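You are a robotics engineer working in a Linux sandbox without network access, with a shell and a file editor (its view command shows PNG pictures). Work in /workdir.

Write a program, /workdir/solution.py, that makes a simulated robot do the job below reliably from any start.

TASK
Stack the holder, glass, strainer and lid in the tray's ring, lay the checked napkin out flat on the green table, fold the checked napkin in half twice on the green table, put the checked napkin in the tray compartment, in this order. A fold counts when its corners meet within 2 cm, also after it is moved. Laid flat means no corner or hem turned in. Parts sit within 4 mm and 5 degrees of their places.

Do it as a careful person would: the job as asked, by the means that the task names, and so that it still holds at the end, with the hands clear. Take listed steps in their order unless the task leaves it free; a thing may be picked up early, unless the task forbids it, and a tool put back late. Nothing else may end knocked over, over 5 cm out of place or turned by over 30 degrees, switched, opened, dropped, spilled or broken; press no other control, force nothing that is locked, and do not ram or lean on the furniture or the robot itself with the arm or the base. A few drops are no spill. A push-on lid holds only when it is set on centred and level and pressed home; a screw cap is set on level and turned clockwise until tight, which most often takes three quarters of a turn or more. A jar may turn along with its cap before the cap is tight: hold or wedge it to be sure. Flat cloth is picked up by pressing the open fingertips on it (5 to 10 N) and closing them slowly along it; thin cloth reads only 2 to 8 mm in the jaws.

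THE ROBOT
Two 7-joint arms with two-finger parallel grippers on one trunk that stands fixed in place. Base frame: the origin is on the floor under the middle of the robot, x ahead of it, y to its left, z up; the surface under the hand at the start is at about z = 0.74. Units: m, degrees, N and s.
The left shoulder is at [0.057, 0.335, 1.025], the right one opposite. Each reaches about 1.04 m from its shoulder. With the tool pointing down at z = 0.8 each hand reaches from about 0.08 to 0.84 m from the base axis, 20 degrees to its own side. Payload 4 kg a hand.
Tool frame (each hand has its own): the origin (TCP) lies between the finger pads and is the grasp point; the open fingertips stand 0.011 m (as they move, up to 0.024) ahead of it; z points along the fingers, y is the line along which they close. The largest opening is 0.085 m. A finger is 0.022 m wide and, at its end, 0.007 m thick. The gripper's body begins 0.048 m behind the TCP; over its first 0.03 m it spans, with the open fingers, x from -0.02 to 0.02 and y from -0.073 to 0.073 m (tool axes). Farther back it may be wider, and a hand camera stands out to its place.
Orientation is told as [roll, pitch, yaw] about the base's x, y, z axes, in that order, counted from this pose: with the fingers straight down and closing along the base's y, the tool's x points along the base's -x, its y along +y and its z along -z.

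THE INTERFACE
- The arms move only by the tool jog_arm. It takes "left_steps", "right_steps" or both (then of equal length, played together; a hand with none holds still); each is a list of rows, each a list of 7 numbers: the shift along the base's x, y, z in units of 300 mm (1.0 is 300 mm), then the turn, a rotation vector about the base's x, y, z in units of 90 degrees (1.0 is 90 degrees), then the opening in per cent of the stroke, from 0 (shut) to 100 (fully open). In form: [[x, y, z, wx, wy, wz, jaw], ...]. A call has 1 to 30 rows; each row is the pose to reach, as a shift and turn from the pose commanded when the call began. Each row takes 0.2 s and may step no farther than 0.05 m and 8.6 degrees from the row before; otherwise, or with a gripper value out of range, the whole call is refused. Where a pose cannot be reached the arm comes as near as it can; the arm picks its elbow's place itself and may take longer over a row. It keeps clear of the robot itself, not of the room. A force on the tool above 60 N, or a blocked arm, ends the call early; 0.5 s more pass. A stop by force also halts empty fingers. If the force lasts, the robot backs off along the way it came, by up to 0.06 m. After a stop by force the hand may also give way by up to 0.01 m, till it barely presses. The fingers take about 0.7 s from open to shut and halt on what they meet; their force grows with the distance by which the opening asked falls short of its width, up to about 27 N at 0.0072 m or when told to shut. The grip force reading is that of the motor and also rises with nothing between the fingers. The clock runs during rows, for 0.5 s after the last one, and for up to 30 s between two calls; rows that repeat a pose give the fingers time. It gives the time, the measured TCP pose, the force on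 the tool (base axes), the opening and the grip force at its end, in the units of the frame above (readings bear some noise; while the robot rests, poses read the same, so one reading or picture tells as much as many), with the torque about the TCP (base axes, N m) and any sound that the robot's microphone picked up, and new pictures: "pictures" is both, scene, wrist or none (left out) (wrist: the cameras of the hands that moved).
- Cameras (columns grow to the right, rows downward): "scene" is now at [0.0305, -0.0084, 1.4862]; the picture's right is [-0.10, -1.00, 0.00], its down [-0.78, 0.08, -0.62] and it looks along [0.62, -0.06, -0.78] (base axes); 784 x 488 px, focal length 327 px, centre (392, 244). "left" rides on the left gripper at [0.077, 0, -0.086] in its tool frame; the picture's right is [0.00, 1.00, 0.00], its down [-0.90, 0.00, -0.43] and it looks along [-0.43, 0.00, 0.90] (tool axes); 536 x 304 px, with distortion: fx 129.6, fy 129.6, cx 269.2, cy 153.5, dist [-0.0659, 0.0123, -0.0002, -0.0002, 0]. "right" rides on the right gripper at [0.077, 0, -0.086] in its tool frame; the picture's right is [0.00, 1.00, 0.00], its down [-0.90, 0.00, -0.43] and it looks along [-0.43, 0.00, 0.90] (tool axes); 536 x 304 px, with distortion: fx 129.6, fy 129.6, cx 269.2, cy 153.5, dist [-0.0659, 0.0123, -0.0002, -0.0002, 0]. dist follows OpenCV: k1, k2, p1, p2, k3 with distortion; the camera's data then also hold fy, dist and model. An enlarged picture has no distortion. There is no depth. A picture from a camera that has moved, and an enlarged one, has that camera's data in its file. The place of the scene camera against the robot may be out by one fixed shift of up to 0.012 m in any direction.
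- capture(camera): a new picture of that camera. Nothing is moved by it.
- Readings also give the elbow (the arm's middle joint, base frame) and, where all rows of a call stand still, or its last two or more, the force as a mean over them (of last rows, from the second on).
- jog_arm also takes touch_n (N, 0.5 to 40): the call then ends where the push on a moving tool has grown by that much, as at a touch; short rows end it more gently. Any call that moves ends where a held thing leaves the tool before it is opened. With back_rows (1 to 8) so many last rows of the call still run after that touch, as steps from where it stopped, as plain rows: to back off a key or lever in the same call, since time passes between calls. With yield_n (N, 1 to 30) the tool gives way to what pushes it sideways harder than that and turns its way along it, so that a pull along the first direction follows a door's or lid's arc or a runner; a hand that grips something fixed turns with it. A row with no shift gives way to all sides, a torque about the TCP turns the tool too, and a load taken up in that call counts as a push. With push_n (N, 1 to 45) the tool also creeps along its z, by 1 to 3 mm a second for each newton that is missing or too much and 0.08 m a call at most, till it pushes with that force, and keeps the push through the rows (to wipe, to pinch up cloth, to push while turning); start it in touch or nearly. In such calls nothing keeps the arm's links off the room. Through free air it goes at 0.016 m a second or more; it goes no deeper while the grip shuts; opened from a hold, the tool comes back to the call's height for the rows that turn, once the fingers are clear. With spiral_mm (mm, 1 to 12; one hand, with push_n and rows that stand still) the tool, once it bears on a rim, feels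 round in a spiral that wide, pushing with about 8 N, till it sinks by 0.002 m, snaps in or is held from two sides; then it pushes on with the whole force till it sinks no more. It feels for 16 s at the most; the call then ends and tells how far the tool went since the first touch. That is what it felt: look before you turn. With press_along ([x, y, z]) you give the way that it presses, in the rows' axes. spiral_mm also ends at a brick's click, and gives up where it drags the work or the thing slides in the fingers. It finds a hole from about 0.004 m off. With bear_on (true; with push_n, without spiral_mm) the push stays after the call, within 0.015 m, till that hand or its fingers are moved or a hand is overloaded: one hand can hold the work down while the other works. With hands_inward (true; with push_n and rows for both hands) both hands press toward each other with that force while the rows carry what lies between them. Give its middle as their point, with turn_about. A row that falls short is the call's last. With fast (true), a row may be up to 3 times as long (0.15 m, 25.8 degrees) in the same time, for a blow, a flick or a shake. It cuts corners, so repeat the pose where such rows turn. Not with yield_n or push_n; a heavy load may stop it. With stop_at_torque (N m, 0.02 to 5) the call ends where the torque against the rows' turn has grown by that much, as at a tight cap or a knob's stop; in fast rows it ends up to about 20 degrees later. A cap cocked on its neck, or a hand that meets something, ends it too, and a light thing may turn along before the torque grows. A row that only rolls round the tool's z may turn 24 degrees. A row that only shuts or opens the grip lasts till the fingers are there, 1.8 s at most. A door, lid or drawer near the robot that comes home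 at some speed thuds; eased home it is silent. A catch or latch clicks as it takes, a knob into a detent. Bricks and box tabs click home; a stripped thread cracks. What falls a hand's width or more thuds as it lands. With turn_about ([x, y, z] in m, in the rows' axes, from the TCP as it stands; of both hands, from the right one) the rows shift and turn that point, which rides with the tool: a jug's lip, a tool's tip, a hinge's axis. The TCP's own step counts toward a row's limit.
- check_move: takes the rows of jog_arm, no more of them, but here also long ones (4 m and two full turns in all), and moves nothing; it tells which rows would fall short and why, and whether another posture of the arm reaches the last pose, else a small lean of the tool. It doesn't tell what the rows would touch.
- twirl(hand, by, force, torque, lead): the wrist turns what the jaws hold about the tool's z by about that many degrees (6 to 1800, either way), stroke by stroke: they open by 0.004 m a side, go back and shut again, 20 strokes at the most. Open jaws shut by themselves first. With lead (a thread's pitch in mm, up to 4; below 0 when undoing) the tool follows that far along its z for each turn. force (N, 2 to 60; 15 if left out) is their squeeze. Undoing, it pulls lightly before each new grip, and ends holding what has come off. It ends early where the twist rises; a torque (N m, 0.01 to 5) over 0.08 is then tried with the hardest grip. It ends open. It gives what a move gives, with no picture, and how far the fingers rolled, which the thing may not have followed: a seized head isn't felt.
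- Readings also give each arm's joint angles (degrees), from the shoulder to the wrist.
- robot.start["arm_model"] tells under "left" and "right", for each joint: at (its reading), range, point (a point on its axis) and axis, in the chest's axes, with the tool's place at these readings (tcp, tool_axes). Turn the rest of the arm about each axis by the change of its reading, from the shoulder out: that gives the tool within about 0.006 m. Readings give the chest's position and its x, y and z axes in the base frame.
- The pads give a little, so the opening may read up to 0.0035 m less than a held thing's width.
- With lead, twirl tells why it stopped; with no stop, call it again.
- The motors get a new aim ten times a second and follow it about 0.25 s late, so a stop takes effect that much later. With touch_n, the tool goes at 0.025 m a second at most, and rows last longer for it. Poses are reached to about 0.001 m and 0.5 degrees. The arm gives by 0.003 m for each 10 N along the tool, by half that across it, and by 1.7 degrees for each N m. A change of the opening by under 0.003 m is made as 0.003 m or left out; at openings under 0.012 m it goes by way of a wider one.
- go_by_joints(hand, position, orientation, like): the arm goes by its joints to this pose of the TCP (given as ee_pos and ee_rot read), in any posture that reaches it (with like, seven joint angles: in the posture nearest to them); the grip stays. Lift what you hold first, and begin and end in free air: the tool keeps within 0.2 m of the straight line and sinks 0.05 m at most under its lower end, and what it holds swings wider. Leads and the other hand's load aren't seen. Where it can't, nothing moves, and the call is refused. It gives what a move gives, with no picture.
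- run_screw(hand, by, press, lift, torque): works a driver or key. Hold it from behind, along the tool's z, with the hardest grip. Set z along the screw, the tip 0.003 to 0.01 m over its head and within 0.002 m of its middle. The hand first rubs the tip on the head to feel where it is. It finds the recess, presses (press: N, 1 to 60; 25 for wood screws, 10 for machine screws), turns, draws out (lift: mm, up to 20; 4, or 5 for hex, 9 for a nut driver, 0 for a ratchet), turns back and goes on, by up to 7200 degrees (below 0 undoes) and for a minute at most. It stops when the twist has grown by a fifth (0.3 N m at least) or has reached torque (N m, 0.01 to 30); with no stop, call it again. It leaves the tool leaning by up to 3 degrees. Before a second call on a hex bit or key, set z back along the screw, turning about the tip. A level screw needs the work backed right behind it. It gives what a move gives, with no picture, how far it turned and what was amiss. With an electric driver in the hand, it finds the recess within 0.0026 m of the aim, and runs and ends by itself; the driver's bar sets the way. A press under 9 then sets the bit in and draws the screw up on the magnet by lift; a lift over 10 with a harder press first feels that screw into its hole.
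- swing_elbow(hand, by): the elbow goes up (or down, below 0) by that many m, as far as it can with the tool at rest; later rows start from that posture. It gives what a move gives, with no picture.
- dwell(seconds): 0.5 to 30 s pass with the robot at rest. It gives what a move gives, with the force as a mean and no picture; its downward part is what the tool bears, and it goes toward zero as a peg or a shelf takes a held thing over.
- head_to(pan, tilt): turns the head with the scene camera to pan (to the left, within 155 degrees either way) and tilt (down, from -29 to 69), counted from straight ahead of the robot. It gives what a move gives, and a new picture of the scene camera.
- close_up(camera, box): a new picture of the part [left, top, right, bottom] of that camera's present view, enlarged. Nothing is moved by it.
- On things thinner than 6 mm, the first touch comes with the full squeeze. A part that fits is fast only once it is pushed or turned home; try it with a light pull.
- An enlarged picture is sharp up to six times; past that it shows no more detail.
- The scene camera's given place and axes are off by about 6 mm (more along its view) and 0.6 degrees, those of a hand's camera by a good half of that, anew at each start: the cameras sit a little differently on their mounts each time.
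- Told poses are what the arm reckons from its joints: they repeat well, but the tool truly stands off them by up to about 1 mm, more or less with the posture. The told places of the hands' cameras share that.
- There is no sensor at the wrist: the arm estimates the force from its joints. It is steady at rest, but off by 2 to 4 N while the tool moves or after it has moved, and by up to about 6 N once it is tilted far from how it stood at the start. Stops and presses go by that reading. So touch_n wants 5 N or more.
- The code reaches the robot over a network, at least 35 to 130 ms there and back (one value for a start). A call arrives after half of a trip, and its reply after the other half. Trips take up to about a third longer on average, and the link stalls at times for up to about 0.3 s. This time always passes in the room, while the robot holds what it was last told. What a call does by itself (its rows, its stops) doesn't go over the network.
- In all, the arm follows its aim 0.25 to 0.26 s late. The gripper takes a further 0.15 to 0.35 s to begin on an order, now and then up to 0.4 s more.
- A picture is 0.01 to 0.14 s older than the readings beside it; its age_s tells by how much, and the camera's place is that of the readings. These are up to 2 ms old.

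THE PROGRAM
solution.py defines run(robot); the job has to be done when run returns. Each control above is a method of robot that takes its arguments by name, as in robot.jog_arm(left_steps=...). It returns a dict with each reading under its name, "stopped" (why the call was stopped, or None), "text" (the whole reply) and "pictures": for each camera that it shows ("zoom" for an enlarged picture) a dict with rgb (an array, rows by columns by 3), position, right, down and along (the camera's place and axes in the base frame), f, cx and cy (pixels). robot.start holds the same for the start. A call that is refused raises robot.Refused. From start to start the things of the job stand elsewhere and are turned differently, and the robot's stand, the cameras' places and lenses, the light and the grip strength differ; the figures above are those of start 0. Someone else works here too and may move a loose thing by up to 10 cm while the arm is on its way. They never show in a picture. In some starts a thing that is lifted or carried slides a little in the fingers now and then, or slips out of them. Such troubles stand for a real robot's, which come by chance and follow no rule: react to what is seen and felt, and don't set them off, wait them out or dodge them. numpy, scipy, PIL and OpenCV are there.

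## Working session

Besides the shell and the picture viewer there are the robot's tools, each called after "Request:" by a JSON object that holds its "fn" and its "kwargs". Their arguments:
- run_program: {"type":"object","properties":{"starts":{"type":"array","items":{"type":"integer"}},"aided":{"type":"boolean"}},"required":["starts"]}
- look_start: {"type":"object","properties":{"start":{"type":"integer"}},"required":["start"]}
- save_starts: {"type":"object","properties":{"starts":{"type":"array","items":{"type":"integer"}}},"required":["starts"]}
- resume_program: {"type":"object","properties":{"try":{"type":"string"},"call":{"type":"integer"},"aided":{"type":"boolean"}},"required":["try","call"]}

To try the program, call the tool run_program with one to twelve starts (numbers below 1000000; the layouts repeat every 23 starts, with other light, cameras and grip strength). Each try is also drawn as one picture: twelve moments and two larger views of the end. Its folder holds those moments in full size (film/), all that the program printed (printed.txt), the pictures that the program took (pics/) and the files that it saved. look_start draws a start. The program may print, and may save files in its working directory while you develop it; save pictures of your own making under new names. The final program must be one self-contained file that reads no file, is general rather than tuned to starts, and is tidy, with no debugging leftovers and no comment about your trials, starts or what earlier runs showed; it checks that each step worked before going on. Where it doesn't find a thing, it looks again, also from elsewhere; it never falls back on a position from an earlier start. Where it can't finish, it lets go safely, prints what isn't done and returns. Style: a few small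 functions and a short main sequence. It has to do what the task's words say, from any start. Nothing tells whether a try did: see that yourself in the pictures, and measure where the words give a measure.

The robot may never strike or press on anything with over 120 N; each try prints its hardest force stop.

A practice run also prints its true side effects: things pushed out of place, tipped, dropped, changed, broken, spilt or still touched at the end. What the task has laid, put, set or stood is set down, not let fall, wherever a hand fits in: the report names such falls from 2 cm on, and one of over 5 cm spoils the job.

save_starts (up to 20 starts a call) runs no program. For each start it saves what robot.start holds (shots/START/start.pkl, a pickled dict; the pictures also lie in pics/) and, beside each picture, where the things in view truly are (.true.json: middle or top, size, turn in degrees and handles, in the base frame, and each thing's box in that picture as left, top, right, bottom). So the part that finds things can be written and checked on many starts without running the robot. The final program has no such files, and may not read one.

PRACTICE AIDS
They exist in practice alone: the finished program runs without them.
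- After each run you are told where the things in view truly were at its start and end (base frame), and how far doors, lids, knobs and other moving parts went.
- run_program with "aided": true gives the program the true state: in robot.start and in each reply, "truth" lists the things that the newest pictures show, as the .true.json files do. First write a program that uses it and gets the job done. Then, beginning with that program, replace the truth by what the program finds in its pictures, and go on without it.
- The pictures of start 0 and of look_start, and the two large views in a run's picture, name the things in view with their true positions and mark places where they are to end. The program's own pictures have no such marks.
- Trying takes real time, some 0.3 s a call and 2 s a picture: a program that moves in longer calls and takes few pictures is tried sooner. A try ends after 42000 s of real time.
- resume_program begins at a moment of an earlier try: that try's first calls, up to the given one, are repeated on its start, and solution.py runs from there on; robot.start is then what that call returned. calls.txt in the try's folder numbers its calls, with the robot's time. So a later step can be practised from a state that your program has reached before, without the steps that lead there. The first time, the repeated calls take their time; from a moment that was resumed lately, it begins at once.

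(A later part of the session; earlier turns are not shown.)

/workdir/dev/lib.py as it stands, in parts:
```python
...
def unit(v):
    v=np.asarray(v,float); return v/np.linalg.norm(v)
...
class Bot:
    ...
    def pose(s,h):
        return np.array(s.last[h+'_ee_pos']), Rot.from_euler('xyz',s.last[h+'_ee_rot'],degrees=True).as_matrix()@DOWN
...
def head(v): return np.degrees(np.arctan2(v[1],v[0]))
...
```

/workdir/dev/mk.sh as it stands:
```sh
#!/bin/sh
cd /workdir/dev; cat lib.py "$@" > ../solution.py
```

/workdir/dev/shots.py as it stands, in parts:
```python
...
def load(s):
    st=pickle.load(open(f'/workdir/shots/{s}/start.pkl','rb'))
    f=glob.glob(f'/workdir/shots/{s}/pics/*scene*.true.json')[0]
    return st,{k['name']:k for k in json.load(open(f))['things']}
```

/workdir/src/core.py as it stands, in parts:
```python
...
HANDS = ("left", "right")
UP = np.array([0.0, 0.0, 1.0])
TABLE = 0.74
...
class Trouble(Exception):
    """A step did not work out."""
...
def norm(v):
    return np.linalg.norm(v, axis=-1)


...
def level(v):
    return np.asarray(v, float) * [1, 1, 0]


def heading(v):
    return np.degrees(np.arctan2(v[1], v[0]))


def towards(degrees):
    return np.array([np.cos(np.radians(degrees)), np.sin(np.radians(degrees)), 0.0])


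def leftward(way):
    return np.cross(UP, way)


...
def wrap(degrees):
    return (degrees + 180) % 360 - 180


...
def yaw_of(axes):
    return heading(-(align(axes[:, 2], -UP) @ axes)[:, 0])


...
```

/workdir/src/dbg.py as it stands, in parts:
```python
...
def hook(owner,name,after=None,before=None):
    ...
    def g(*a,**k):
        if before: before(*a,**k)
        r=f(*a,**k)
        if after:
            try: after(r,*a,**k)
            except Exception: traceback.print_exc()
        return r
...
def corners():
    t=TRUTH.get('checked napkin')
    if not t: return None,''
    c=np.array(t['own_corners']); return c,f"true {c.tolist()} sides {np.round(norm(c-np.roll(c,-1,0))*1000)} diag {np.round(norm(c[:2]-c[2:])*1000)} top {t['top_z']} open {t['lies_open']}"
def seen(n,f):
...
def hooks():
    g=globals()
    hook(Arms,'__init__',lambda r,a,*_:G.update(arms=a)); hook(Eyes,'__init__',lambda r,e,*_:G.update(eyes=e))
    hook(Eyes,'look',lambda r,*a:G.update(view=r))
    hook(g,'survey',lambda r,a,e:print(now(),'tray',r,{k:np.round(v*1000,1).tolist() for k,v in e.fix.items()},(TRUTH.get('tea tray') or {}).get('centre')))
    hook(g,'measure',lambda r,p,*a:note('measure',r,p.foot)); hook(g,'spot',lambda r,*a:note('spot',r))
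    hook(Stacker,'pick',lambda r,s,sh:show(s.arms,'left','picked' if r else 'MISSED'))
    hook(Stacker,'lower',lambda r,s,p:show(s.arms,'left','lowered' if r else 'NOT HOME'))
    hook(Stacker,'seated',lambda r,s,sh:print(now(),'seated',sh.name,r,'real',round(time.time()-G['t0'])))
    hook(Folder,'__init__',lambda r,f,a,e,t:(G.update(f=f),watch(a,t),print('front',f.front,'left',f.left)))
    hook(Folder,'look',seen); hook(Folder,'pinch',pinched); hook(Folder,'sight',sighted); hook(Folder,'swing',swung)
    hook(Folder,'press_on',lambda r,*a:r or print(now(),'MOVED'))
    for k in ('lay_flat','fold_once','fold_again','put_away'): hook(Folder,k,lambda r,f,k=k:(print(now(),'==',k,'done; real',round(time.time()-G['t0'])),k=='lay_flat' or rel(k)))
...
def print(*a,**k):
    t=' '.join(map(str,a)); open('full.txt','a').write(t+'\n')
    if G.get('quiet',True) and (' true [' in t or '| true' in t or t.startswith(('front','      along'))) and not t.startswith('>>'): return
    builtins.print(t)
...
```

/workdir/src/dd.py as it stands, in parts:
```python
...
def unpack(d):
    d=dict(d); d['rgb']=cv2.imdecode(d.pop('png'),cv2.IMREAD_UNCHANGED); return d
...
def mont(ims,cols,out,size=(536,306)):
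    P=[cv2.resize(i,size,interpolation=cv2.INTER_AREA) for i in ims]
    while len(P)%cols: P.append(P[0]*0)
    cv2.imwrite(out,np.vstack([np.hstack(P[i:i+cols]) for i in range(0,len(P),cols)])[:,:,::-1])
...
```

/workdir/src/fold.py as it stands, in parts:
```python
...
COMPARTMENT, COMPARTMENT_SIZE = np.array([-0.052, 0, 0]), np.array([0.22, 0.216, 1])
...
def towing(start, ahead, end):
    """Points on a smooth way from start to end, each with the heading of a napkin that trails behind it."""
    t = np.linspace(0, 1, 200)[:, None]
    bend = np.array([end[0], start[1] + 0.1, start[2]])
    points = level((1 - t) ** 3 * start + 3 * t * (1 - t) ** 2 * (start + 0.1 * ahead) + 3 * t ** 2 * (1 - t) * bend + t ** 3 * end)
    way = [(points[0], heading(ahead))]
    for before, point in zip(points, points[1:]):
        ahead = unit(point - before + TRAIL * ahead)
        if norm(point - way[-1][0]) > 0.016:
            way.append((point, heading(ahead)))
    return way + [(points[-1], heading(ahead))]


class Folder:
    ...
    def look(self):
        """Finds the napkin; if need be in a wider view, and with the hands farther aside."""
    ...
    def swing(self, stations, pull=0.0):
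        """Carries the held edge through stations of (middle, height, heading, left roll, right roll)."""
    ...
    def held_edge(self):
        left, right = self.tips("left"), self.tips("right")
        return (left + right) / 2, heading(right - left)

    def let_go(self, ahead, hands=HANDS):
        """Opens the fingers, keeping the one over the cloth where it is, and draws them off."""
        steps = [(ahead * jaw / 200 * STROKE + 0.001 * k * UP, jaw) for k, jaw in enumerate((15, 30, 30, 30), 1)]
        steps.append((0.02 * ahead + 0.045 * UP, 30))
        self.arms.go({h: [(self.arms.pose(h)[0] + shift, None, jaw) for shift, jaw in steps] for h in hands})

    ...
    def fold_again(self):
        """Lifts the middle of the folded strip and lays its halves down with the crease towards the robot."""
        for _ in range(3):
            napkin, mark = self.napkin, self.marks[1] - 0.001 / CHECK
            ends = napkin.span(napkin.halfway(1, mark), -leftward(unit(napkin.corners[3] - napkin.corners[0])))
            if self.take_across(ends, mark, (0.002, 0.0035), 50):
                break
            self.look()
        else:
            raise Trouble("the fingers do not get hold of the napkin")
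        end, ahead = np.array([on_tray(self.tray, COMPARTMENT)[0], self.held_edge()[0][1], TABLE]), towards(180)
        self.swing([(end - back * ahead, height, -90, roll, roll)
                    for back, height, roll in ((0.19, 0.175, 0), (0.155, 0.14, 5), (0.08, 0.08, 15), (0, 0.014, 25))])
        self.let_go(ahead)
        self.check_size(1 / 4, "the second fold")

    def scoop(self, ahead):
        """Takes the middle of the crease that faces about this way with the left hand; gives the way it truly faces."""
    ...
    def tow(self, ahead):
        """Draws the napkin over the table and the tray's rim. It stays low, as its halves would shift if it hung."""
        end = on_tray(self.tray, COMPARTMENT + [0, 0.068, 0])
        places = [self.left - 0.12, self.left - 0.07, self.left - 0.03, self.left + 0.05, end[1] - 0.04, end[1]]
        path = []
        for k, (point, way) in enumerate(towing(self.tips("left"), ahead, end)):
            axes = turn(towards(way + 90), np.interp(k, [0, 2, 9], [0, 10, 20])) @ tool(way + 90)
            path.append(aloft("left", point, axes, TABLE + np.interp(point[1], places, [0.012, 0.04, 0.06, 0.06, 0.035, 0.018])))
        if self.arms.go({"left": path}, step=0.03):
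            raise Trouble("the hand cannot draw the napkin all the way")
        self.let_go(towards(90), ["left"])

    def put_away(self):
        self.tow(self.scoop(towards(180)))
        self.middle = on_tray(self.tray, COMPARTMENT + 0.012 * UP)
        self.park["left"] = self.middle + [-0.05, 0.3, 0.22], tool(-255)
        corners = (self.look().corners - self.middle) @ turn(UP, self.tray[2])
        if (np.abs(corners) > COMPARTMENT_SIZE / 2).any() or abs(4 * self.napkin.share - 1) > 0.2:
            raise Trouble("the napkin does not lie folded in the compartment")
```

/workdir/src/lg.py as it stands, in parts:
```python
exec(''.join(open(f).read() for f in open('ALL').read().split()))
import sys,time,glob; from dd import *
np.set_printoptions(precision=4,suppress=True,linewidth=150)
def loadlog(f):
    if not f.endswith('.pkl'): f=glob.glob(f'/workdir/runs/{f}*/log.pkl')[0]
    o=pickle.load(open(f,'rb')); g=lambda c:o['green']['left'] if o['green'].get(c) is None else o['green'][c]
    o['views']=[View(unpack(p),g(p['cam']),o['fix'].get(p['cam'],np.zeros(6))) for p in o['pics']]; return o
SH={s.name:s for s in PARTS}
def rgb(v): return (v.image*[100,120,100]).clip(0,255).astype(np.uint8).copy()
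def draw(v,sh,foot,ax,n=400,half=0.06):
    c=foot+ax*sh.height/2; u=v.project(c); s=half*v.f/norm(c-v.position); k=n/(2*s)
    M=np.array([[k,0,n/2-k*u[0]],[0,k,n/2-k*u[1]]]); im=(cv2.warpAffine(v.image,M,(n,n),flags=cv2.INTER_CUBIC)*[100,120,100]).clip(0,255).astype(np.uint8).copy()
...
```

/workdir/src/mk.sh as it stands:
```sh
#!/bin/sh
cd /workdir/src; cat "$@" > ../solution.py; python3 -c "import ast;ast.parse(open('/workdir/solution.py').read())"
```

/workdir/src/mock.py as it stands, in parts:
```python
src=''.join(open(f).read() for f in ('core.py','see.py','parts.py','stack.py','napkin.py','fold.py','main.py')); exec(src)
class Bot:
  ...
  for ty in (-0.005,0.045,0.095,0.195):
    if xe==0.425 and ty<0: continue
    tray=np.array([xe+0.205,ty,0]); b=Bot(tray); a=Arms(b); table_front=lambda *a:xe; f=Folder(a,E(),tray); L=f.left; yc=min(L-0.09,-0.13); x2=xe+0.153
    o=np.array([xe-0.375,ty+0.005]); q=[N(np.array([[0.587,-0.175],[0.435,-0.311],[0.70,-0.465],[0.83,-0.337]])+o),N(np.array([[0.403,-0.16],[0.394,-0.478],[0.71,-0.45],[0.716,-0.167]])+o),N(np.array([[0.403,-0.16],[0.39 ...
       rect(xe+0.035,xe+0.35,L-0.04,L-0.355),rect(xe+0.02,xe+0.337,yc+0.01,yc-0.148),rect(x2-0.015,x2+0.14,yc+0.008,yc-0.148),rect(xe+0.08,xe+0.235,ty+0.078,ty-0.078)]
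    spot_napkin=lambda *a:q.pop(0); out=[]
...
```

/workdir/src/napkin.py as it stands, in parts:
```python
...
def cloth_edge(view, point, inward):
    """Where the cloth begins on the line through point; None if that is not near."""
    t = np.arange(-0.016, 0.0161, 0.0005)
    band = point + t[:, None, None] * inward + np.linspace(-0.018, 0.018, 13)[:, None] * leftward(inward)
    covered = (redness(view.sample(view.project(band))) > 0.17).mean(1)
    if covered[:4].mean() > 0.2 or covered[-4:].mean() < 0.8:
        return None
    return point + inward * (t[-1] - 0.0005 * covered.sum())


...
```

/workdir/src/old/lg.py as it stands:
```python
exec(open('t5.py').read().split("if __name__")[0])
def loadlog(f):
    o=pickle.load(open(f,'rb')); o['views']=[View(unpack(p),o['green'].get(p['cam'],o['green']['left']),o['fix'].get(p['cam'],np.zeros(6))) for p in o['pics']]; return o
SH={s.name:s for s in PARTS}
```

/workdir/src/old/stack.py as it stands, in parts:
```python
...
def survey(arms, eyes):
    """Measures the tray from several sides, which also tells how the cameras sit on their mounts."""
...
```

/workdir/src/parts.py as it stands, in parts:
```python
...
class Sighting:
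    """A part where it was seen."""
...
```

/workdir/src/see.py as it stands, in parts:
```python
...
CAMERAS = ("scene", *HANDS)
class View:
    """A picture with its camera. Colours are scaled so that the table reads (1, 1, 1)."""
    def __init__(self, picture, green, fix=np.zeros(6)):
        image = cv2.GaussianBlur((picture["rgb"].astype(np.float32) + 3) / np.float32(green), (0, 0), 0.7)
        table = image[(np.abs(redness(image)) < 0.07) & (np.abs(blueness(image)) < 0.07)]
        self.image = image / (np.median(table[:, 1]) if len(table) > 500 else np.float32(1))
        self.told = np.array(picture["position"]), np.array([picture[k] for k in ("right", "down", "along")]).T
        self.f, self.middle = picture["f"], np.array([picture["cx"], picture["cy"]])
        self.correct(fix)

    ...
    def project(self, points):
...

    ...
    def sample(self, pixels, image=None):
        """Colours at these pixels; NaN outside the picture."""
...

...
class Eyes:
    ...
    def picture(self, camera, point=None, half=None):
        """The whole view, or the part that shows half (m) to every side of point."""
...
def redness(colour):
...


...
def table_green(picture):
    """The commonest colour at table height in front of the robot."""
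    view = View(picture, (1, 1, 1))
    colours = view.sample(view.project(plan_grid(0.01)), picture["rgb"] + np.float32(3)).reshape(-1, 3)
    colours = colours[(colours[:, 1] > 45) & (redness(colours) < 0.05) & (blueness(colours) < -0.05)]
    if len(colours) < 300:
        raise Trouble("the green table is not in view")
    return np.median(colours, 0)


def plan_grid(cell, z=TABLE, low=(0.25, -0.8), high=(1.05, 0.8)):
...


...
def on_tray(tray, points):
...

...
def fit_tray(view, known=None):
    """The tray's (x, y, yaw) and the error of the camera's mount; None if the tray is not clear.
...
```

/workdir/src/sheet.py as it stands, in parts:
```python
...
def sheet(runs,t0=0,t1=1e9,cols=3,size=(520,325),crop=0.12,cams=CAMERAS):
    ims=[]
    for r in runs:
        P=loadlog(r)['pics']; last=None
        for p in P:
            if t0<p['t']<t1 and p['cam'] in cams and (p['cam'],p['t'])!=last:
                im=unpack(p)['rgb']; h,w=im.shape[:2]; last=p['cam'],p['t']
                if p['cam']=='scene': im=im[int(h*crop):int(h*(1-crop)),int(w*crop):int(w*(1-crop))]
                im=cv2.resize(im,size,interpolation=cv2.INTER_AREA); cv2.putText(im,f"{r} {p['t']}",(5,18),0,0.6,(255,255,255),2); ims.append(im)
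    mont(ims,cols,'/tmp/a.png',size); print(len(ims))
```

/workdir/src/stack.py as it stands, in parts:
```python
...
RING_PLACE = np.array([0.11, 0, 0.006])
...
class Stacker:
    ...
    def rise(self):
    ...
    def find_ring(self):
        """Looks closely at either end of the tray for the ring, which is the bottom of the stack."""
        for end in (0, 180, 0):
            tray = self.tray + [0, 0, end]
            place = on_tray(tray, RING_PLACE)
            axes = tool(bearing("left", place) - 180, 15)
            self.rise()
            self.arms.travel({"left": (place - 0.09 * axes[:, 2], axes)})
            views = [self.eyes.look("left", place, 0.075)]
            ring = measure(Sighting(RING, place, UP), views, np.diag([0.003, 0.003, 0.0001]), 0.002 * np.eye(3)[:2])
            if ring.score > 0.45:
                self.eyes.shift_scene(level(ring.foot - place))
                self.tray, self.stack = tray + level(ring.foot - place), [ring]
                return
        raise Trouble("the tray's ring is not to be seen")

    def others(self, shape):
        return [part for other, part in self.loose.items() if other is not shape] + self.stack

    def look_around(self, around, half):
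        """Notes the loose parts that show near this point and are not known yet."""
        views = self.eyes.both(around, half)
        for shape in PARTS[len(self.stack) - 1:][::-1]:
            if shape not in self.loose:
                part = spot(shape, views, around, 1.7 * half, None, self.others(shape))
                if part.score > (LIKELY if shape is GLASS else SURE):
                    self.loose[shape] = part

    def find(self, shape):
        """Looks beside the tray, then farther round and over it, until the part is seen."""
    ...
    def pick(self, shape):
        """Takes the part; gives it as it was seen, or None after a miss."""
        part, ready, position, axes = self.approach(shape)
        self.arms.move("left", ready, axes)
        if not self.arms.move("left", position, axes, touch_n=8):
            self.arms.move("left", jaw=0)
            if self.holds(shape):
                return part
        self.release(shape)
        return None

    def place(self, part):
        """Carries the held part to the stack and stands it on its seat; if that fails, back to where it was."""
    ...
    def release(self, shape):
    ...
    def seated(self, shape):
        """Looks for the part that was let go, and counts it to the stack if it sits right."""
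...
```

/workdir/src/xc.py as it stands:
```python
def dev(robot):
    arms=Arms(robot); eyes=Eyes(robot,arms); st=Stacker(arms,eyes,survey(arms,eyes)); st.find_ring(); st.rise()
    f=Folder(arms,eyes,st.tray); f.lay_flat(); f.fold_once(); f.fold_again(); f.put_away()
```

View /tmp/a.png

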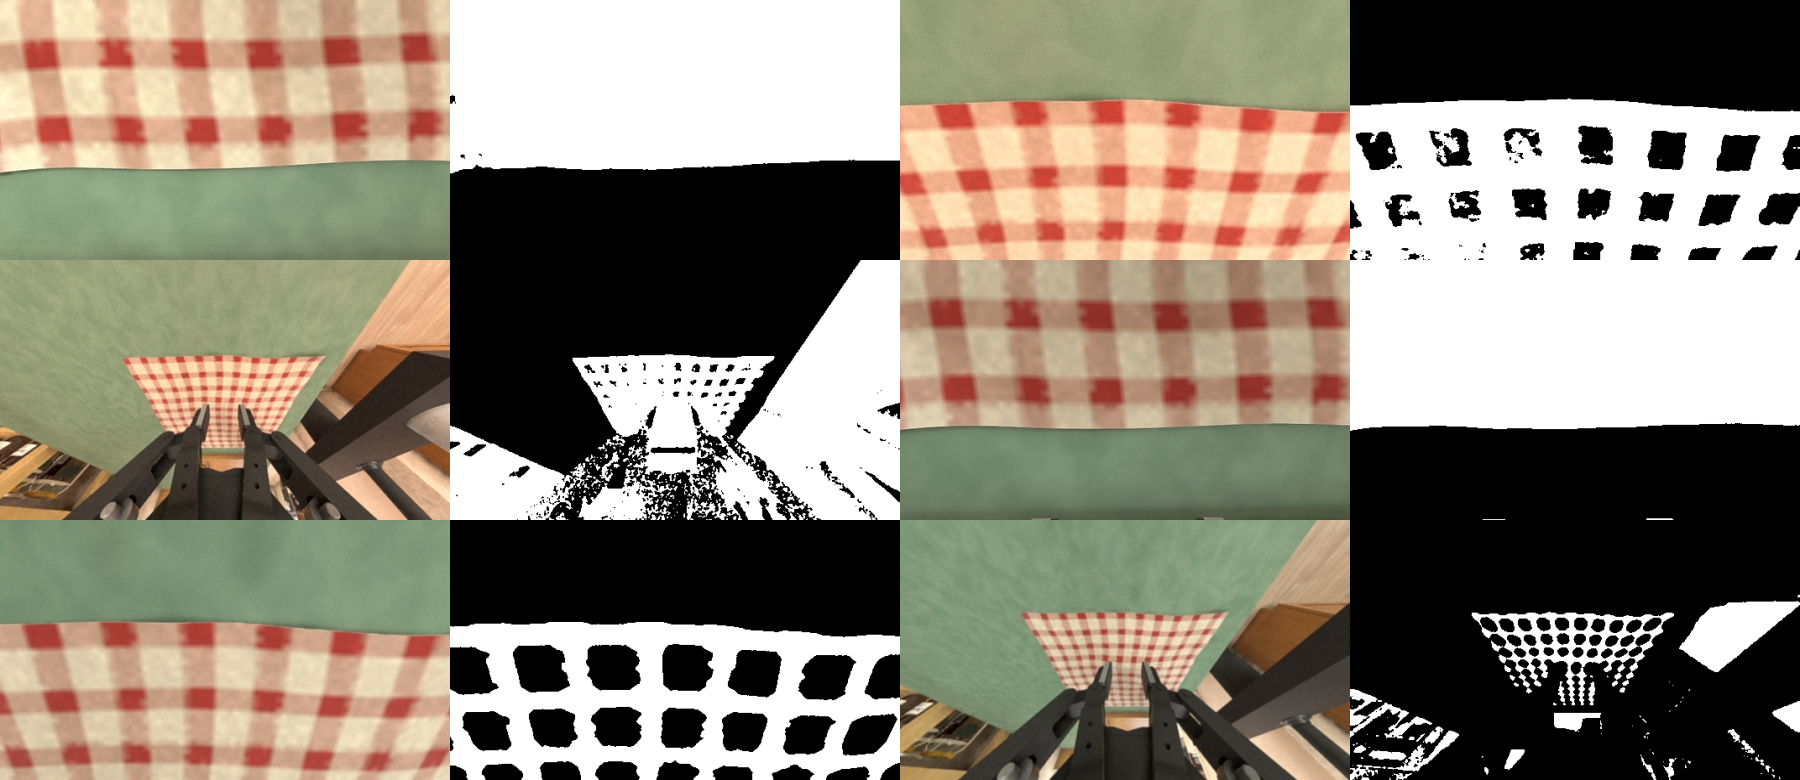

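```bash
cd /workdir/src; python3 - <<'EOF'
exec(open('sheet.py').read())
o=loadlog('060_start92')
for p in o['pics']:
    if p['cam'] in HANDS and 50<p['t']<62 and p['box'][0]>0:
        im=unpack(p)['rgb'].reshape(-1,3); b=im[im.sum(1)>np.percentile(im.sum(1),90)]; print(p['cam'],np.median(b,0),b.max(0))
rows=[]
for s in range(23):
    st=pickle.load(open(f'/workdir/shots/{s}/start.pkl','rb')); r=[]
    for c in CAMERAS:
        try: g=table_green(st['pictures'][c]); r.append(f"{c[0]} {g.round().astype(int).tolist()}")
        except Trouble: r.append('-')
    print(s,*r)
EOF
```

```text
left [248. 230. 192.] [255 255 237]
right [255. 230. 187.] [255 246 206]
0 s [99, 118, 96] l [105, 123, 99] r [110, 128, 101]
1 s [114, 119, 91] l [114, 125, 99] r [120, 136, 108]
2 s [112, 125, 96] l [84, 95, 73] r [105, 121, 95]
3 s [105, 124, 99] l [102, 118, 95] r [125, 143, 115]
4 s [121, 138, 107] l [114, 135, 109] r [105, 121, 96]
5 s [118, 137, 105] l [92, 105, 80] r [112, 130, 100]
6 s [92, 110, 90] l [106, 119, 98] r [107, 124, 102]
7 s [126, 150, 120] l [101, 116, 93] r [149, 173, 139]
8 s [97, 117, 96] l [95, 110, 90] r [102, 122, 101]
9 s [118, 143, 116] l [111, 132, 112] r [126, 143, 117]
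10 s [114, 126, 96] l [132, 145, 114] r [128, 147, 117]
11 s [119, 138, 108] l [110, 124, 96] r [105, 121, 94]
12 s [116, 133, 106] l [110, 123, 97] r [120, 136, 108]
13 s [100, 120, 101] l [83, 97, 80] r [104, 126, 107]
14 s [113, 132, 106] l [102, 118, 96] r [143, 163, 131]
15 s [90, 110, 90] l [87, 105, 86] r [89, 107, 91]
16 s [109, 121, 99] l [96, 109, 90] r [93, 108, 89]
17 s [110, 128, 98] l [113, 130, 101] r [105, 125, 99]
18 s [123, 138, 107] l [103, 113, 89] r [135, 139, 106]
19 s [95, 115, 92] l [80, 92, 73] r [97, 111, 86]
20 s [116, 138, 114] l [121, 139, 113] r [86, 102, 84]
21 s [118, 123, 91] l [88, 100, 77] r [106, 122, 94]
22 s [130, 152, 121] l [150, 171, 136] r [132, 149, 119]
```

```bash
cd /workdir/src; python3 - <<'EOF'
e=open('see.py').read()
e=e.replace('''        image = cv2.GaussianBlur((picture["rgb"].astype(np.float32) + 3) / np.float32(green), (0, 0), 0.7)
''','''        image = (picture["rgb"].astype(np.float32) + 3) / np.float32(green)
        # Where red is overexposed, it is at least as strong as on white cloth.
        image[..., 0] = np.maximum(image[..., 0], 1.27 * image[..., 1] * (picture["rgb"][..., 0] > 250))
        image = cv2.GaussianBlur(image, (0, 0), 0.7)
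''')
e=e.replace('''    """The commonest colour at table height in front of the robot."""
    view = View(picture, (1, 1, 1))
    colours = view.sample(view.project(plan_grid(0.01)), picture["rgb"] + np.float32(3)).reshape(-1, 3)
''','''    """The commonest colour at table height in front of the robot. A hand's own fingers are left out."""
    view = View(picture, (1, 1, 1))
    upper = picture["rgb"][:int(0.55 * len(picture["rgb"]))] + np.float32(3)
    colours = view.sample(view.project(plan_grid(0.005)), upper).reshape(-1, 3)
''')
open('see.py','w').write(e)
n=open('napkin.py').read()
n=n.replace('''    covered = (redness(view.sample(view.project(band))) > 0.17).mean(1)
    if covered[:4].mean() > 0.2 or covered[-4:].mean() < 0.8:
''','''    red = redness(view.sample(view.project(band)))
    table = np.median(red[:4])
    covered = (red > table + 0.13).mean(1)
    if not abs(table) < 0.12 or covered[:4].mean() > 0.2 or covered[-4:].mean() < 0.8:
''')
open('napkin.py','w').write(n)
exec(open('sheet.py').read())
for r in ('060_start92','060_start94','035','033'):
    o=loadlog(r); print(r,[(p['cam'][0],table_green(unpack(p)).round().tolist()) for p in o['pics'] if p['box'][:2]==[0,0] and p['box'][2] in (536,784) ][:5],{k:None if v is None else v.round().tolist() for k,v in o['green'].items()})
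    if r.startswith('060'):
        g=[table_green(unpack(p)) for p in o['pics'] if p['box']==[0,0,536,304] and p['cam']=='right'][0]
        for p in o['pics']:
            if p['cam']=='right' and 50<p['t']<62 and p['box'][0]>0:
                v=View(unpack(p),g,o['fix']['right']); c=np.array(p['truth']['checked napkin']['own_corners']); m=(c[1]+c[2])/2; print(m,cloth_edge(v,m,towards(90)))
for s in range(0,23,3):
    st=pickle.load(open(f'/workdir/shots/{s}/start.pkl','rb')); print(s,table_green(st['pictures']['scene']).round(),end=' ')
EOF
```

```text
060_start92 [('s', [136.0, 138.0, 100.0]), ('l', [133.0, 156.0, 122.0]), ('s', [148.0, 149.0, 108.0]), ('r', [155.0, 163.0, 124.0])] {'scene': [138.0, 140.0, 102.0], 'left': [126.0, 147.0, 115.0], 'right': [149.0, 155.0, 117.0]}
[ 0.5645 -0.48    0.744 ] [ 0.5645 -0.4828  0.744 ]
060_start94 [('s', [103.0, 123.0, 100.0]), ('l', [114.0, 136.0, 108.0]), ('s', [116.0, 138.0, 112.0]), ('r', [131.0, 156.0, 124.0])] {'scene': [105.0, 124.0, 101.0], 'left': [111.0, 130.0, 104.0], 'right': [57.0, 56.0, 49.0]}
[ 0.6155 -0.4245  0.7415] [ 0.6155 -0.4256  0.7415]
035 [('s', [89.0, 104.0, 84.0]), ('s', [99.0, 116.0, 93.0]), ('s', [92.0, 107.0, 86.0]), ('l', [108.0, 124.0, 95.0]), ('s', [99.0, 116.0, 93.0])] {'scene': [91.0, 106.0, 85.0], 'left': [109.0, 126.0, 98.0], 'right': [114.0, 137.0, 112.0]}
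033 [('s', [92.0, 108.0, 84.0]), ('l', [110.0, 128.0, 98.0]), ('s', [104.0, 122.0, 95.0]), ('r', [102.0, 125.0, 100.0])] {'scene': [93.0, 109.0, 85.0], 'left': [112.0, 129.0, 100.0], 'right': [99.0, 122.0, 97.0]}
0 [ 97. 116.  94.] 3 [103. 121.  97.] 6 [ 90. 108.  88.] 9 [115. 140. 114.] 12 [114. 131. 104.] 15 [ 88. 108.  89.] 18 [121. 136. 106.] 21 [117. 122.  90.] 
```

```bash
cd /workdir/src; ./mk.sh $(cat ALL) dbg.py xc.py
```

```text
(no output)
```

Request:
{"fn": "run_program", "kwargs": {"starts": [92,94], "aided": true}}

```text
start 92: the program ran to its end; ended at 136 s after 95 calls; force stops 0; side effects: none; picture: runs/061_start92/film.png
truly, at the start (base frame, m): glass holder middle [0.759, 0.194, 0.779], turned 115.0 degrees; tea glass middle [0.621, 0.229, 0.795], turned 45.0 degrees; tea strainer middle [0.531, 0.211, 0.783], turned -92.0 degrees; strainer lid middle [0.412, 0.24, 0.763], turned -164.0 degrees; checked napkin middle [0.632, -0.328, 0.751], its own corners [[0.587, -0.175, 0.741], [0.435, -0.311, 0.741], [0.694, -0.449, 0.741], [0.83, -0.337, 0.741]], 57% lying open; green table top [0.715, -0.09, 0.74], turned -90.0 degrees; tray compartment top [0.528, -0.005, 0.746], turned -90.0 degrees; narrow board middle [0.586, 0.209, 0.746], turned -92.0 degrees; tea tray middle [0.58, -0.005, 0.75], turned -90.0 degrees
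truly, at the end (base frame, m): glass holder middle [0.759, 0.194, 0.779], turned 115.0 degrees; tea glass middle [0.621, 0.229, 0.795], turned 45.0 degrees; tea strainer middle [0.531, 0.211, 0.783], turned -92.0 degrees; strainer lid middle [0.412, 0.24, 0.763], turned -164.0 degrees; checked napkin middle [0.55, 0.005, 0.749], its own corners [[0.478, -0.079, 0.747], [0.486, -0.081, 0.75], [0.496, -0.079, 0.749], [0.479, -0.08, 0.747]], 27% lying open; green table top [0.715, -0.09, 0.74], turned -90.0 degrees; tray compartment top [0.528, -0.005, 0.746], turned -90.0 degrees; narrow board middle [0.586, 0.209, 0.746], turned -92.0 degrees; tea tray middle [0.58, -0.005, 0.75], turned -90.0 degrees
8.7 tray [ 0.5796 -0.0052  0.1151] {'scene': [2.2, 1.4, -7.4, 10.3, 4.9, -3.9], 'left': [1.6, -3.1, 1.8, 2.9, 0.3, -4.6], 'right': [3.6, -1.8, 1.2, 1.4, -0.4, -2.4]} [0.58, -0.005, 0.75]
55.9 == lay_flat done; real 341
60.5 sight -0.28625564631990985 shift [[-0.1, -0.2], [-0.3, -0.2]] ends [[0.5661, -0.17], [0.5596, -0.4838]]
67.4 pinch True [(0.0015, 44.6, 3.7), (0.0015, 44.9, 4.1)] drift [0.7, -0.6]
>> hang: c3-c0 [11, -2, -7] c2-c1 [1, -1, 2] c1-c0 [-32, -313, -10] c2-c0 [-31, -314, -8] max 316
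      grips [(0.0015, 45.1), (0.0015, 44.9)]
82.7 == fold_once done; real 567
>> fold_once: c3-c0 [0, -6, 0] c2-c1 [1, 6, 0] c1-c0 [318, -12, 1] c2-c0 [319, -6, 1] max 319
87.7 sight -0.2540267360919886 shift [[0.3, 0.7], [-0.7, -0.3]] ends [[0.5538, -0.1957], [0.5492, -0.3556]]
      stagger [14.4 13.3]
95.6 pinch True [(0.0024, 45.1, 5.8), (0.0027, 45.3, 3.9)] drift [0.1, 0.7]
>> hang: c3-c0 [0, 1, -3] c2-c1 [-8, 13, -7] c1-c0 [34, -2, 5] c2-c0 [26, 11, -2] max 35
      grips [(0.0024, 44.8), (0.0027, 45.2)]
108.0 == fold_again done; real 747
>> fold_again: c3-c0 [4, -2, 1] c2-c1 [1, 11, 0] c1-c0 [11, -1, 3] c2-c0 [12, 10, 3] max 16
123.2 pinch True [(0.0024, 45.0, 4.0)] drift [11.9]
>> scooped: c3-c0 [3, -1, 1] c2-c1 [1, 11, 0] c1-c0 [7, 3, 3] c2-c0 [8, 14, 3] max 16
TROUBLE the napkin does not lie folded in the compartment
real 960.1001014709473

start 94: the program ran to its end; ended at 141 s after 95 calls; force stops 0; side effects: none; picture: runs/061_start94/film.png
truly, at the start (base frame, m): glass holder middle [0.749, 0.306, 0.781], turned 66.0 degrees; tea glass middle [0.658, 0.25, 0.795], turned -90.0 degrees; tea strainer middle [0.575, 0.25, 0.783], turned -90.0 degrees; strainer lid middle [0.496, 0.31, 0.763], turned -103.0 degrees; checked napkin middle [0.634, -0.294, 0.752], its own corners [[0.567, -0.177, 0.741], [0.437, -0.3, 0.741], [0.71, -0.409, 0.741], [0.832, -0.28, 0.741]], 56% lying open; green table top [0.765, -0.04, 0.74], turned -90.0 degrees; tray compartment top [0.578, 0.045, 0.746], turned -90.0 degrees; narrow board middle [0.63, 0.25, 0.746], turned -90.0 degrees; tea tray middle [0.63, 0.045, 0.75], turned -90.0 degrees
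truly, at the end (base frame, m): glass holder middle [0.749, 0.306, 0.781], turned 66.0 degrees; tea glass middle [0.658, 0.25, 0.795], turned -90.0 degrees; tea strainer middle [0.575, 0.25, 0.783], turned -90.0 degrees; strainer lid middle [0.496, 0.31, 0.763], turned -103.0 degrees; checked napkin middle [0.598, 0.051, 0.749], its own corners [[0.522, -0.026, 0.747], [0.534, -0.033, 0.751], [0.537, -0.03, 0.749], [0.526, -0.033, 0.747]], 27% lying open; green table top [0.765, -0.04, 0.74], turned -90.0 degrees; tray compartment top [0.578, 0.045, 0.746], turned -90.0 degrees; narrow board middle [0.63, 0.25, 0.746], turned -90.0 degrees; tea tray middle [0.63, 0.045, 0.75], turned -90.0 degrees
8.6 tray [ 0.6294  0.0438 -0.065 ] {'scene': [2.2, 14.9, -4.1, 0.2, -5.5, 1.9], 'left': [0.4, 1.2, 2.3, -0.5, 3.7, 6.0], 'right': [-1.9, 4.6, 5.7, 0.8, -1.6, -6.2]} [0.63, 0.045, 0.75]
57.2 == lay_flat done; real 319
60.7 sight -0.2924183483863174 shift [[-0.5, -0.5], [-0.0, 0.2]] ends [[0.6138, -0.1162], [0.6104, -0.4244]]
73.9 pinch True [(0.0021, 12.8, 3.3), (0.0021, 32.1, 2.1)] drift [0.4, 0.2]
>> hang: c3-c0 [19, 0, 3] c2-c1 [0, -1, 0] c1-c0 [-26, -310, -9] c2-c0 [-26, -311, -9] max 314
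      grips [(0.0021, 12.3), (0.0021, 31.8)]
89.6 == fold_once done; real 606
>> fold_once: c3-c0 [-2, -3, -1] c2-c1 [1, 2, -1] c1-c0 [315, -12, 0] c2-c0 [316, -10, -1] max 318
92.8 sight -0.1965197838962165 shift [[2.3, 0.1], [-0.1, -0.4]] ends [[0.6053, -0.1489], [0.6018, -0.3083]]
      stagger [12.8 13. ]
100.7 pinch True [(0.0023, 31.9, 2.7), (0.0044, 19.4, 6.0)] drift [1.4, 1.5]
>> hang: c3-c0 [0, -4, -6] c2-c1 [-1, 9, -4] c1-c0 [31, -5, -1] c2-c0 [30, 4, -5] max 31
      grips [(0.0023, 31.2), (0.0031, 31.9)]
112.7 == fold_again done; real 783
>> fold_again: c3-c0 [15, 1, 0] c2-c1 [1, 7, -1] c1-c0 [19, 3, 3] c2-c0 [20, 10, 2] max 22
128.2 pinch True [(0.0029, 32.1, 3.7)] drift [13.6]
>> scooped: c3-c0 [14, 2, 0] c2-c1 [0, 7, -2] c1-c0 [15, 4, 4] c2-c0 [15, 11, 2] max 19
TROUBLE the napkin does not lie folded in the compartment
real 995.3496923446655
```

```bash
cd /workdir/src; python3 - <<'EOF'
exec(open('sheet.py').read()); 
ims=[]
for r,ts in (('061_start94',(76,92,103,112,135)),('061_start92',(70,87,98,107,130))):
    P=loadlog(r)['pics']
    print(r,[(p['cam'][0],p['t']) for p in P if p['t']>55])
    for t in ts:
        p=[p for p in P if p['t']>=t and p['cam']==('right' if t in(92,87) else 'scene')][0]; im=unpack(p)['rgb']; h,w=im.shape[:2]
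        if p['cam']=='scene': im=im[int(h*.12):int(h*.88),int(w*.2):int(w*.8)]
        im=cv2.resize(im,(390,310),interpolation=cv2.INTER_AREA); cv2.putText(im,f"{r} {p['t']}",(5,18),0,0.6,(255,255,255),2); ims.append(im)
mont(ims,5,'/tmp/a.png',(390,310))
EOF
tail -3 /workdir/runs/061_start94/full.txt | cut -c1-250; tail -4 /workdir/runs/061_start92/full.txt | cut -c1-250
```

```text
061_start94 [('s', 57.2), ('l', 60.7), ('r', 60.7), ('r', 60.7), ('s', 62.7), ('s', 73.9), ('s', 75.8), ('s', 89.6), ('l', 92.8), ('r', 92.8), ('s', 94.6), ('s', 100.7), ('s', 102.8), ('s', 112.7), ('l', 121.0), ('s', 122.6), ('s', 128.2), ('s', 140.8)]
061_start92 [('s', 55.9), ('l', 60.5), ('r', 60.5), ('r', 60.5), ('s', 61.7), ('s', 67.4), ('s', 69.6), ('s', 82.7), ('l', 87.7), ('r', 87.7), ('s', 88.6), ('s', 95.6), ('s', 97.7), ('s', 108.0), ('l', 116.0), ('s', 116.9), ('s', 123.2), ('s', 136.3)]
      seen [[0.515, 0.122], [0.523, -0.031], [0.698, -0.017], [0.667, 0.138]] share 0.265 err  checks [5.24, 5.95, 5.24, 5.23] sharp [6.9, 7.9, 9.9, 8.4]
TROUBLE the napkin does not lie folded in the compartment
real 995.3496923446655
136.3 look true [[0.478, -0.079, 0.747], [0.486, -0.081, 0.75], [0.496, -0.079, 0.749], [0.479, -0.08, 0.747]] sides [ 9. 10. 17.  1.] diag [18.  8.] top 0.765 open 0.27
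      seen [[0.465, 0.074], [0.475, -0.078], [0.649, -0.061], [0.616, 0.093]] share 0.264 err  checks [5.2, 5.94, 5.24, 5.2] sharp [7.1, 8.2, 9.8, 8.2]
TROUBLE the napkin does not lie folded in the compartment
real 960.1001014709473
```

View /tmp/a.png

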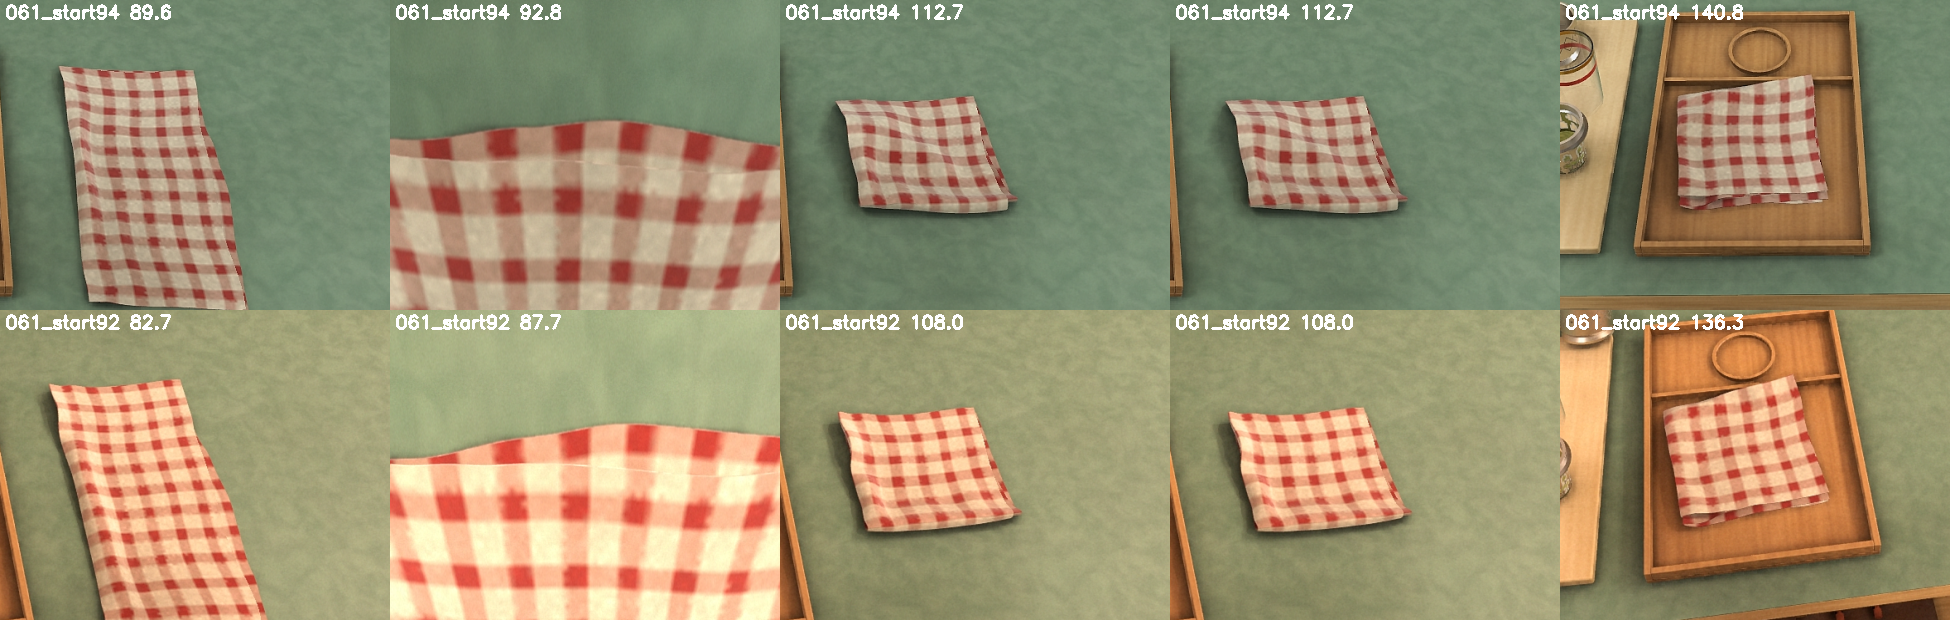

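```bash
cd /workdir/src; python3 - <<'EOF'
exec(open('sheet.py').read())
def sim(sx,D,out,bx,by,ex,L=0.12):
    s=np.array([sx,0,0.]); end=np.array([ex,D,0]); t=np.linspace(0,1,200)[:,None]; ahead=towards(180)
    P=(1-t)**3*s+3*t*(1-t)**2*(s+out*ahead)+3*t*t*(1-t)*np.array([bx,by,0])+t**3*end; C=[];H=[]
    for a,b in zip(P,P[1:]):
        ahead=unit(b-a+L*ahead); l=leftward(ahead); C.append([b+0.013*ahead+0.078*l,b+0.013*ahead-0.078*l,b-0.145*ahead-0.078*l,b-0.145*ahead+0.078*l]); H.append(heading(ahead))
    C=np.array(C); rim=D-0.186; k=np.searchsorted(P[1:,1],rim); ins=C[...,1]>rim
    mo=unit(np.diff(P,axis=0)); slip=np.abs(wrap(np.degrees(np.arctan2(mo[:,1],mo[:,0]))-np.array(H))).max()
    print(f"sx {sx} D {D} out {out} b {bx},{by} ex {ex} L {L}: minx {C[...,0].min():.3f} in-tray x {C[...,0][ins].min():.3f}..{C[...,0][ins].max():.3f} head@rim {H[k]:.0f} end {H[-1]:.0f} centre {C[-1].mean(0)[0]:.3f} slip {slip:.0f}")
for L in (0.12,0.16):
    for D in (0.463,0.35): sim(0.013,D,0.1,0,0.1,0,L)
for D in (0.463,0.35):
    sim(-0.005,D,0.1,-0.04,0.1,-0.01,0.14); sim(-0.005,D,0.1,-0.06,0.12,-0.01,0.14); sim(-0.005,D,0.08,-0.06,0.1,-0.015,0.14); sim(0.013,D,0.12,-0.06,0.1,-0.012,0.14)
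for r in ('061_start92','061_start94','059'):
    o=loadlog(r); n=[x for x in o['notes'] if x['tag']=='look'][-1]; c=n['corners']; print(r,(c-on_tray(o['tray'],COMPARTMENT))[:,:2].round(3).tolist(),heading(c[0]-c[1]),heading(c[3]-c[2]))
EOF
```

```text
sx 0.013 D 0.463 out 0.1 b 0,0.1 ex 0 L 0.12: minx -0.097 in-tray x -0.087..0.078 head@rim 96 end 90 centre -0.000 slip 69
sx 0.013 D 0.35 out 0.1 b 0,0.1 ex 0 L 0.12: minx -0.094 in-tray x -0.091..0.087 head@rim 114 end 92 centre 0.003 slip 71
sx 0.013 D 0.463 out 0.1 b 0,0.1 ex 0 L 0.16: minx -0.091 in-tray x -0.086..0.090 head@rim 106 end 94 centre 0.004 slip 74
sx 0.013 D 0.35 out 0.1 b 0,0.1 ex 0 L 0.16: minx -0.086 in-tray x -0.086..0.110 head@rim 126 end 99 centre 0.011 slip 76
sx -0.005 D 0.463 out 0.1 b -0.04,0.1 ex -0.01 L 0.14: minx -0.120 in-tray x -0.109..0.068 head@rim 100 end 89 centre -0.012 slip 68
sx -0.005 D 0.463 out 0.1 b -0.06,0.12 ex -0.01 L 0.14: minx -0.129 in-tray x -0.117..0.069 head@rim 101 end 86 centre -0.014 slip 63
sx -0.005 D 0.463 out 0.08 b -0.06,0.1 ex -0.015 L 0.14: minx -0.124 in-tray x -0.117..0.063 head@rim 102 end 88 centre -0.017 slip 63
sx 0.013 D 0.463 out 0.12 b -0.06,0.1 ex -0.012 L 0.14: minx -0.128 in-tray x -0.117..0.067 head@rim 101 end 87 centre -0.015 slip 62
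sx -0.005 D 0.35 out 0.1 b -0.04,0.1 ex -0.01 L 0.14: minx -0.115 in-tray x -0.113..0.076 head@rim 121 end 92 centre -0.008 slip 70
sx -0.005 D 0.35 out 0.1 b -0.06,0.12 ex -0.01 L 0.14: minx -0.125 in-tray x -0.123..0.069 head@rim 122 end 90 centre -0.010 slip 65
sx -0.005 D 0.35 out 0.08 b -0.06,0.1 ex -0.015 L 0.14: minx -0.120 in-tray x -0.119..0.071 head@rim 123 end 92 centre -0.013 slip 64
sx 0.013 D 0.35 out 0.12 b -0.06,0.1 ex -0.012 L 0.14: minx -0.123 in-tray x -0.121..0.070 head@rim 122 end 91 centre -0.011 slip 64
061_start92 [[-0.062, 0.079], [-0.053, -0.073], [0.121, -0.056], [0.088, 0.098]] 93.49564877370652 102.07486536242352
061_start94 [[-0.064, 0.077], [-0.056, -0.076], [0.12, -0.062], [0.088, 0.092]] 93.00501442218952 101.43198691017943
059 [[-0.078, 0.085], [-0.083, -0.069], [0.082, -0.073], [0.077, 0.085]] 87.81717419855238 91.71208364503754
```

```bash
cd /workdir/src; python3 - <<'EOF'
f=open('fold.py').read()
f=f.replace('''    bend = np.array([end[0], start[1] + 0.1, start[2]])
    points = level((1 - t) ** 3 * start + 3 * t * (1 - t) ** 2 * (start + 0.1 * ahead) + 3 * t ** 2 * (1 - t) * bend + t ** 3 * end)
''','''    lead = min(0.1, (end[1] - start[1]) / 3)
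    out, bend = start + lead * ahead, np.array([end[0] - lead / 5, start[1] + lead, 0])
    points = level((1 - t) ** 3 * start + 3 * t * (1 - t) ** 2 * out + 3 * t ** 2 * (1 - t) * bend + t ** 3 * end)
''')
f=f.replace('''        end, ahead = np.array([on_tray(self.tray, COMPARTMENT)[0], self.held_edge()[0][1], TABLE]), towards(180)
        self.swing([(end - back * ahead, height, -90, roll, roll)
                    for back, height, roll in ((0.19, 0.175, 0), (0.155, 0.14, 5), (0.08, 0.08, 15), (0, 0.014, 25))])
''','''        end, ahead = np.array([on_tray(self.tray, COMPARTMENT)[0] - 0.015, self.held_edge()[0][1], TABLE]), towards(180)
        self.swing([(end - back * ahead, height, -90, roll, roll) for back, height, roll in
                    ((0.215, 0.175, 0), (0.18, 0.14, 5), (0.105, 0.08, 15), (0.025, 0.016, 25), (0, 0.014, 25))])
''')
f=f.replace("COMPARTMENT + [0, 0.068, 0]","COMPARTMENT + [-0.011, 0.068, 0]")
f=f.replace('''        self.tow(self.scoop(towards(180)))
''','''        ahead = towards(180)
        for _ in range(3):
            try:
                self.tow(self.scoop(ahead))
                break
            except Slipped:
                ahead = towards(yaw_of(self.arms.pose("left")[1]) - 90)
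                self.let_go(ahead, ["left"])
                self.look()
''')
open('fold.py','w').write(f)
s=open('stack.py').read()
s=s.replace('''        for end in (0, 180, 0):
            tray = self.tray + [0, 0, end]''','''        for end in (0, 180, 0, 180):
            tray = self.tray + [0, 0, end]''').replace('''                self.tray, self.stack = tray + level(ring.foot - place), [ring]
                return
        raise Trouble("the tray's ring is not to be seen")
''','''                self.tray, self.stack = tray + level(ring.foot - place), [ring]
                return
            if end:
                self.rise()
                self.tray = survey(self.arms, self.eyes)
        raise Trouble("the tray's ring is not to be seen")

    def follow_tray(self):
        """Looks whether the tray has been moved, and if so reckons with the stack in its new place."""
        seen = fit_tray(self.eyes.look("scene", on_tray(self.tray, np.zeros(3)), 0.28))
        if seen:
            tray = np.append(seen[0][:2], self.tray[2] + wrap(2 * (seen[0][2] - self.tray[2])) / 2)
            shift = on_tray(tray, RING_PLACE) - on_tray(self.tray, RING_PLACE)
            if norm(shift) > 0.01:
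                self.tray = tray
                self.stack = [Sighting(part.shape, part.foot + shift, UP, part.score, part.handle) for part in self.stack]
''').replace('''                    continue
                self.place(part)
''','''                    continue
                self.follow_tray()
                self.place(part)
''').replace('''            self.release(shape)
            if self.seated(shape):''','''            self.release(shape)
            self.follow_tray()
            if self.seated(shape):''')
open('stack.py','w').write(s)
d=open('dbg.py').read()
d=d.replace("    hook(g,'measure',","    hook(g,'fit_tray',lambda r,v,k=None:G.setdefault('trays',[]).append(r and np.round(r[0]*[1000,1000,1],1).tolist()))\n    hook(Stacker,'build',lambda r,s:print('trays',G['trays']))\n    hook(g,'measure',")
open('dbg.py','w').write(d)
EOF
python3 mock.py | awk 'NR%5==1||NR%5==4||NR%5==0' | paste - - - | sed 's/  */ /g' | sed -n '1p;4p;5p;9p;11p'; ./mk.sh $(cat ALL) dbg.py
```

```text
0.325 -0.005 93	 stack 59 lo 270 hi 699 tw 92 hands 3 tray 56	 stack 55 lo 439 hi 715 tw 147 hands 98 tray 9
0.325 0.195 92	 stack 121 lo 267 hi 701 tw 102 hands 3 tray 108	 stack 50 lo 415 hi 698 tw 143 hands 62 tray 9
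0.375 -0.005 93	 stack 54 lo 317 hi 702 tw 92 hands 3 tray 56	 stack 55 lo 486 hi 713 tw 144 hands 110 tray 9
0.425 0.045 92	 stack 53 lo 356 hi 699 tw 97 hands 3 tray 56	 stack 55 lo 522 hi 715 tw 139 hands 108 tray 9
0.425 0.195 93	 stack 121 lo 355 hi 703 tw 100 hands 3 tray 108	 stack 49 lo 510 hi 713 tw 137 hands 86 tray 9
```

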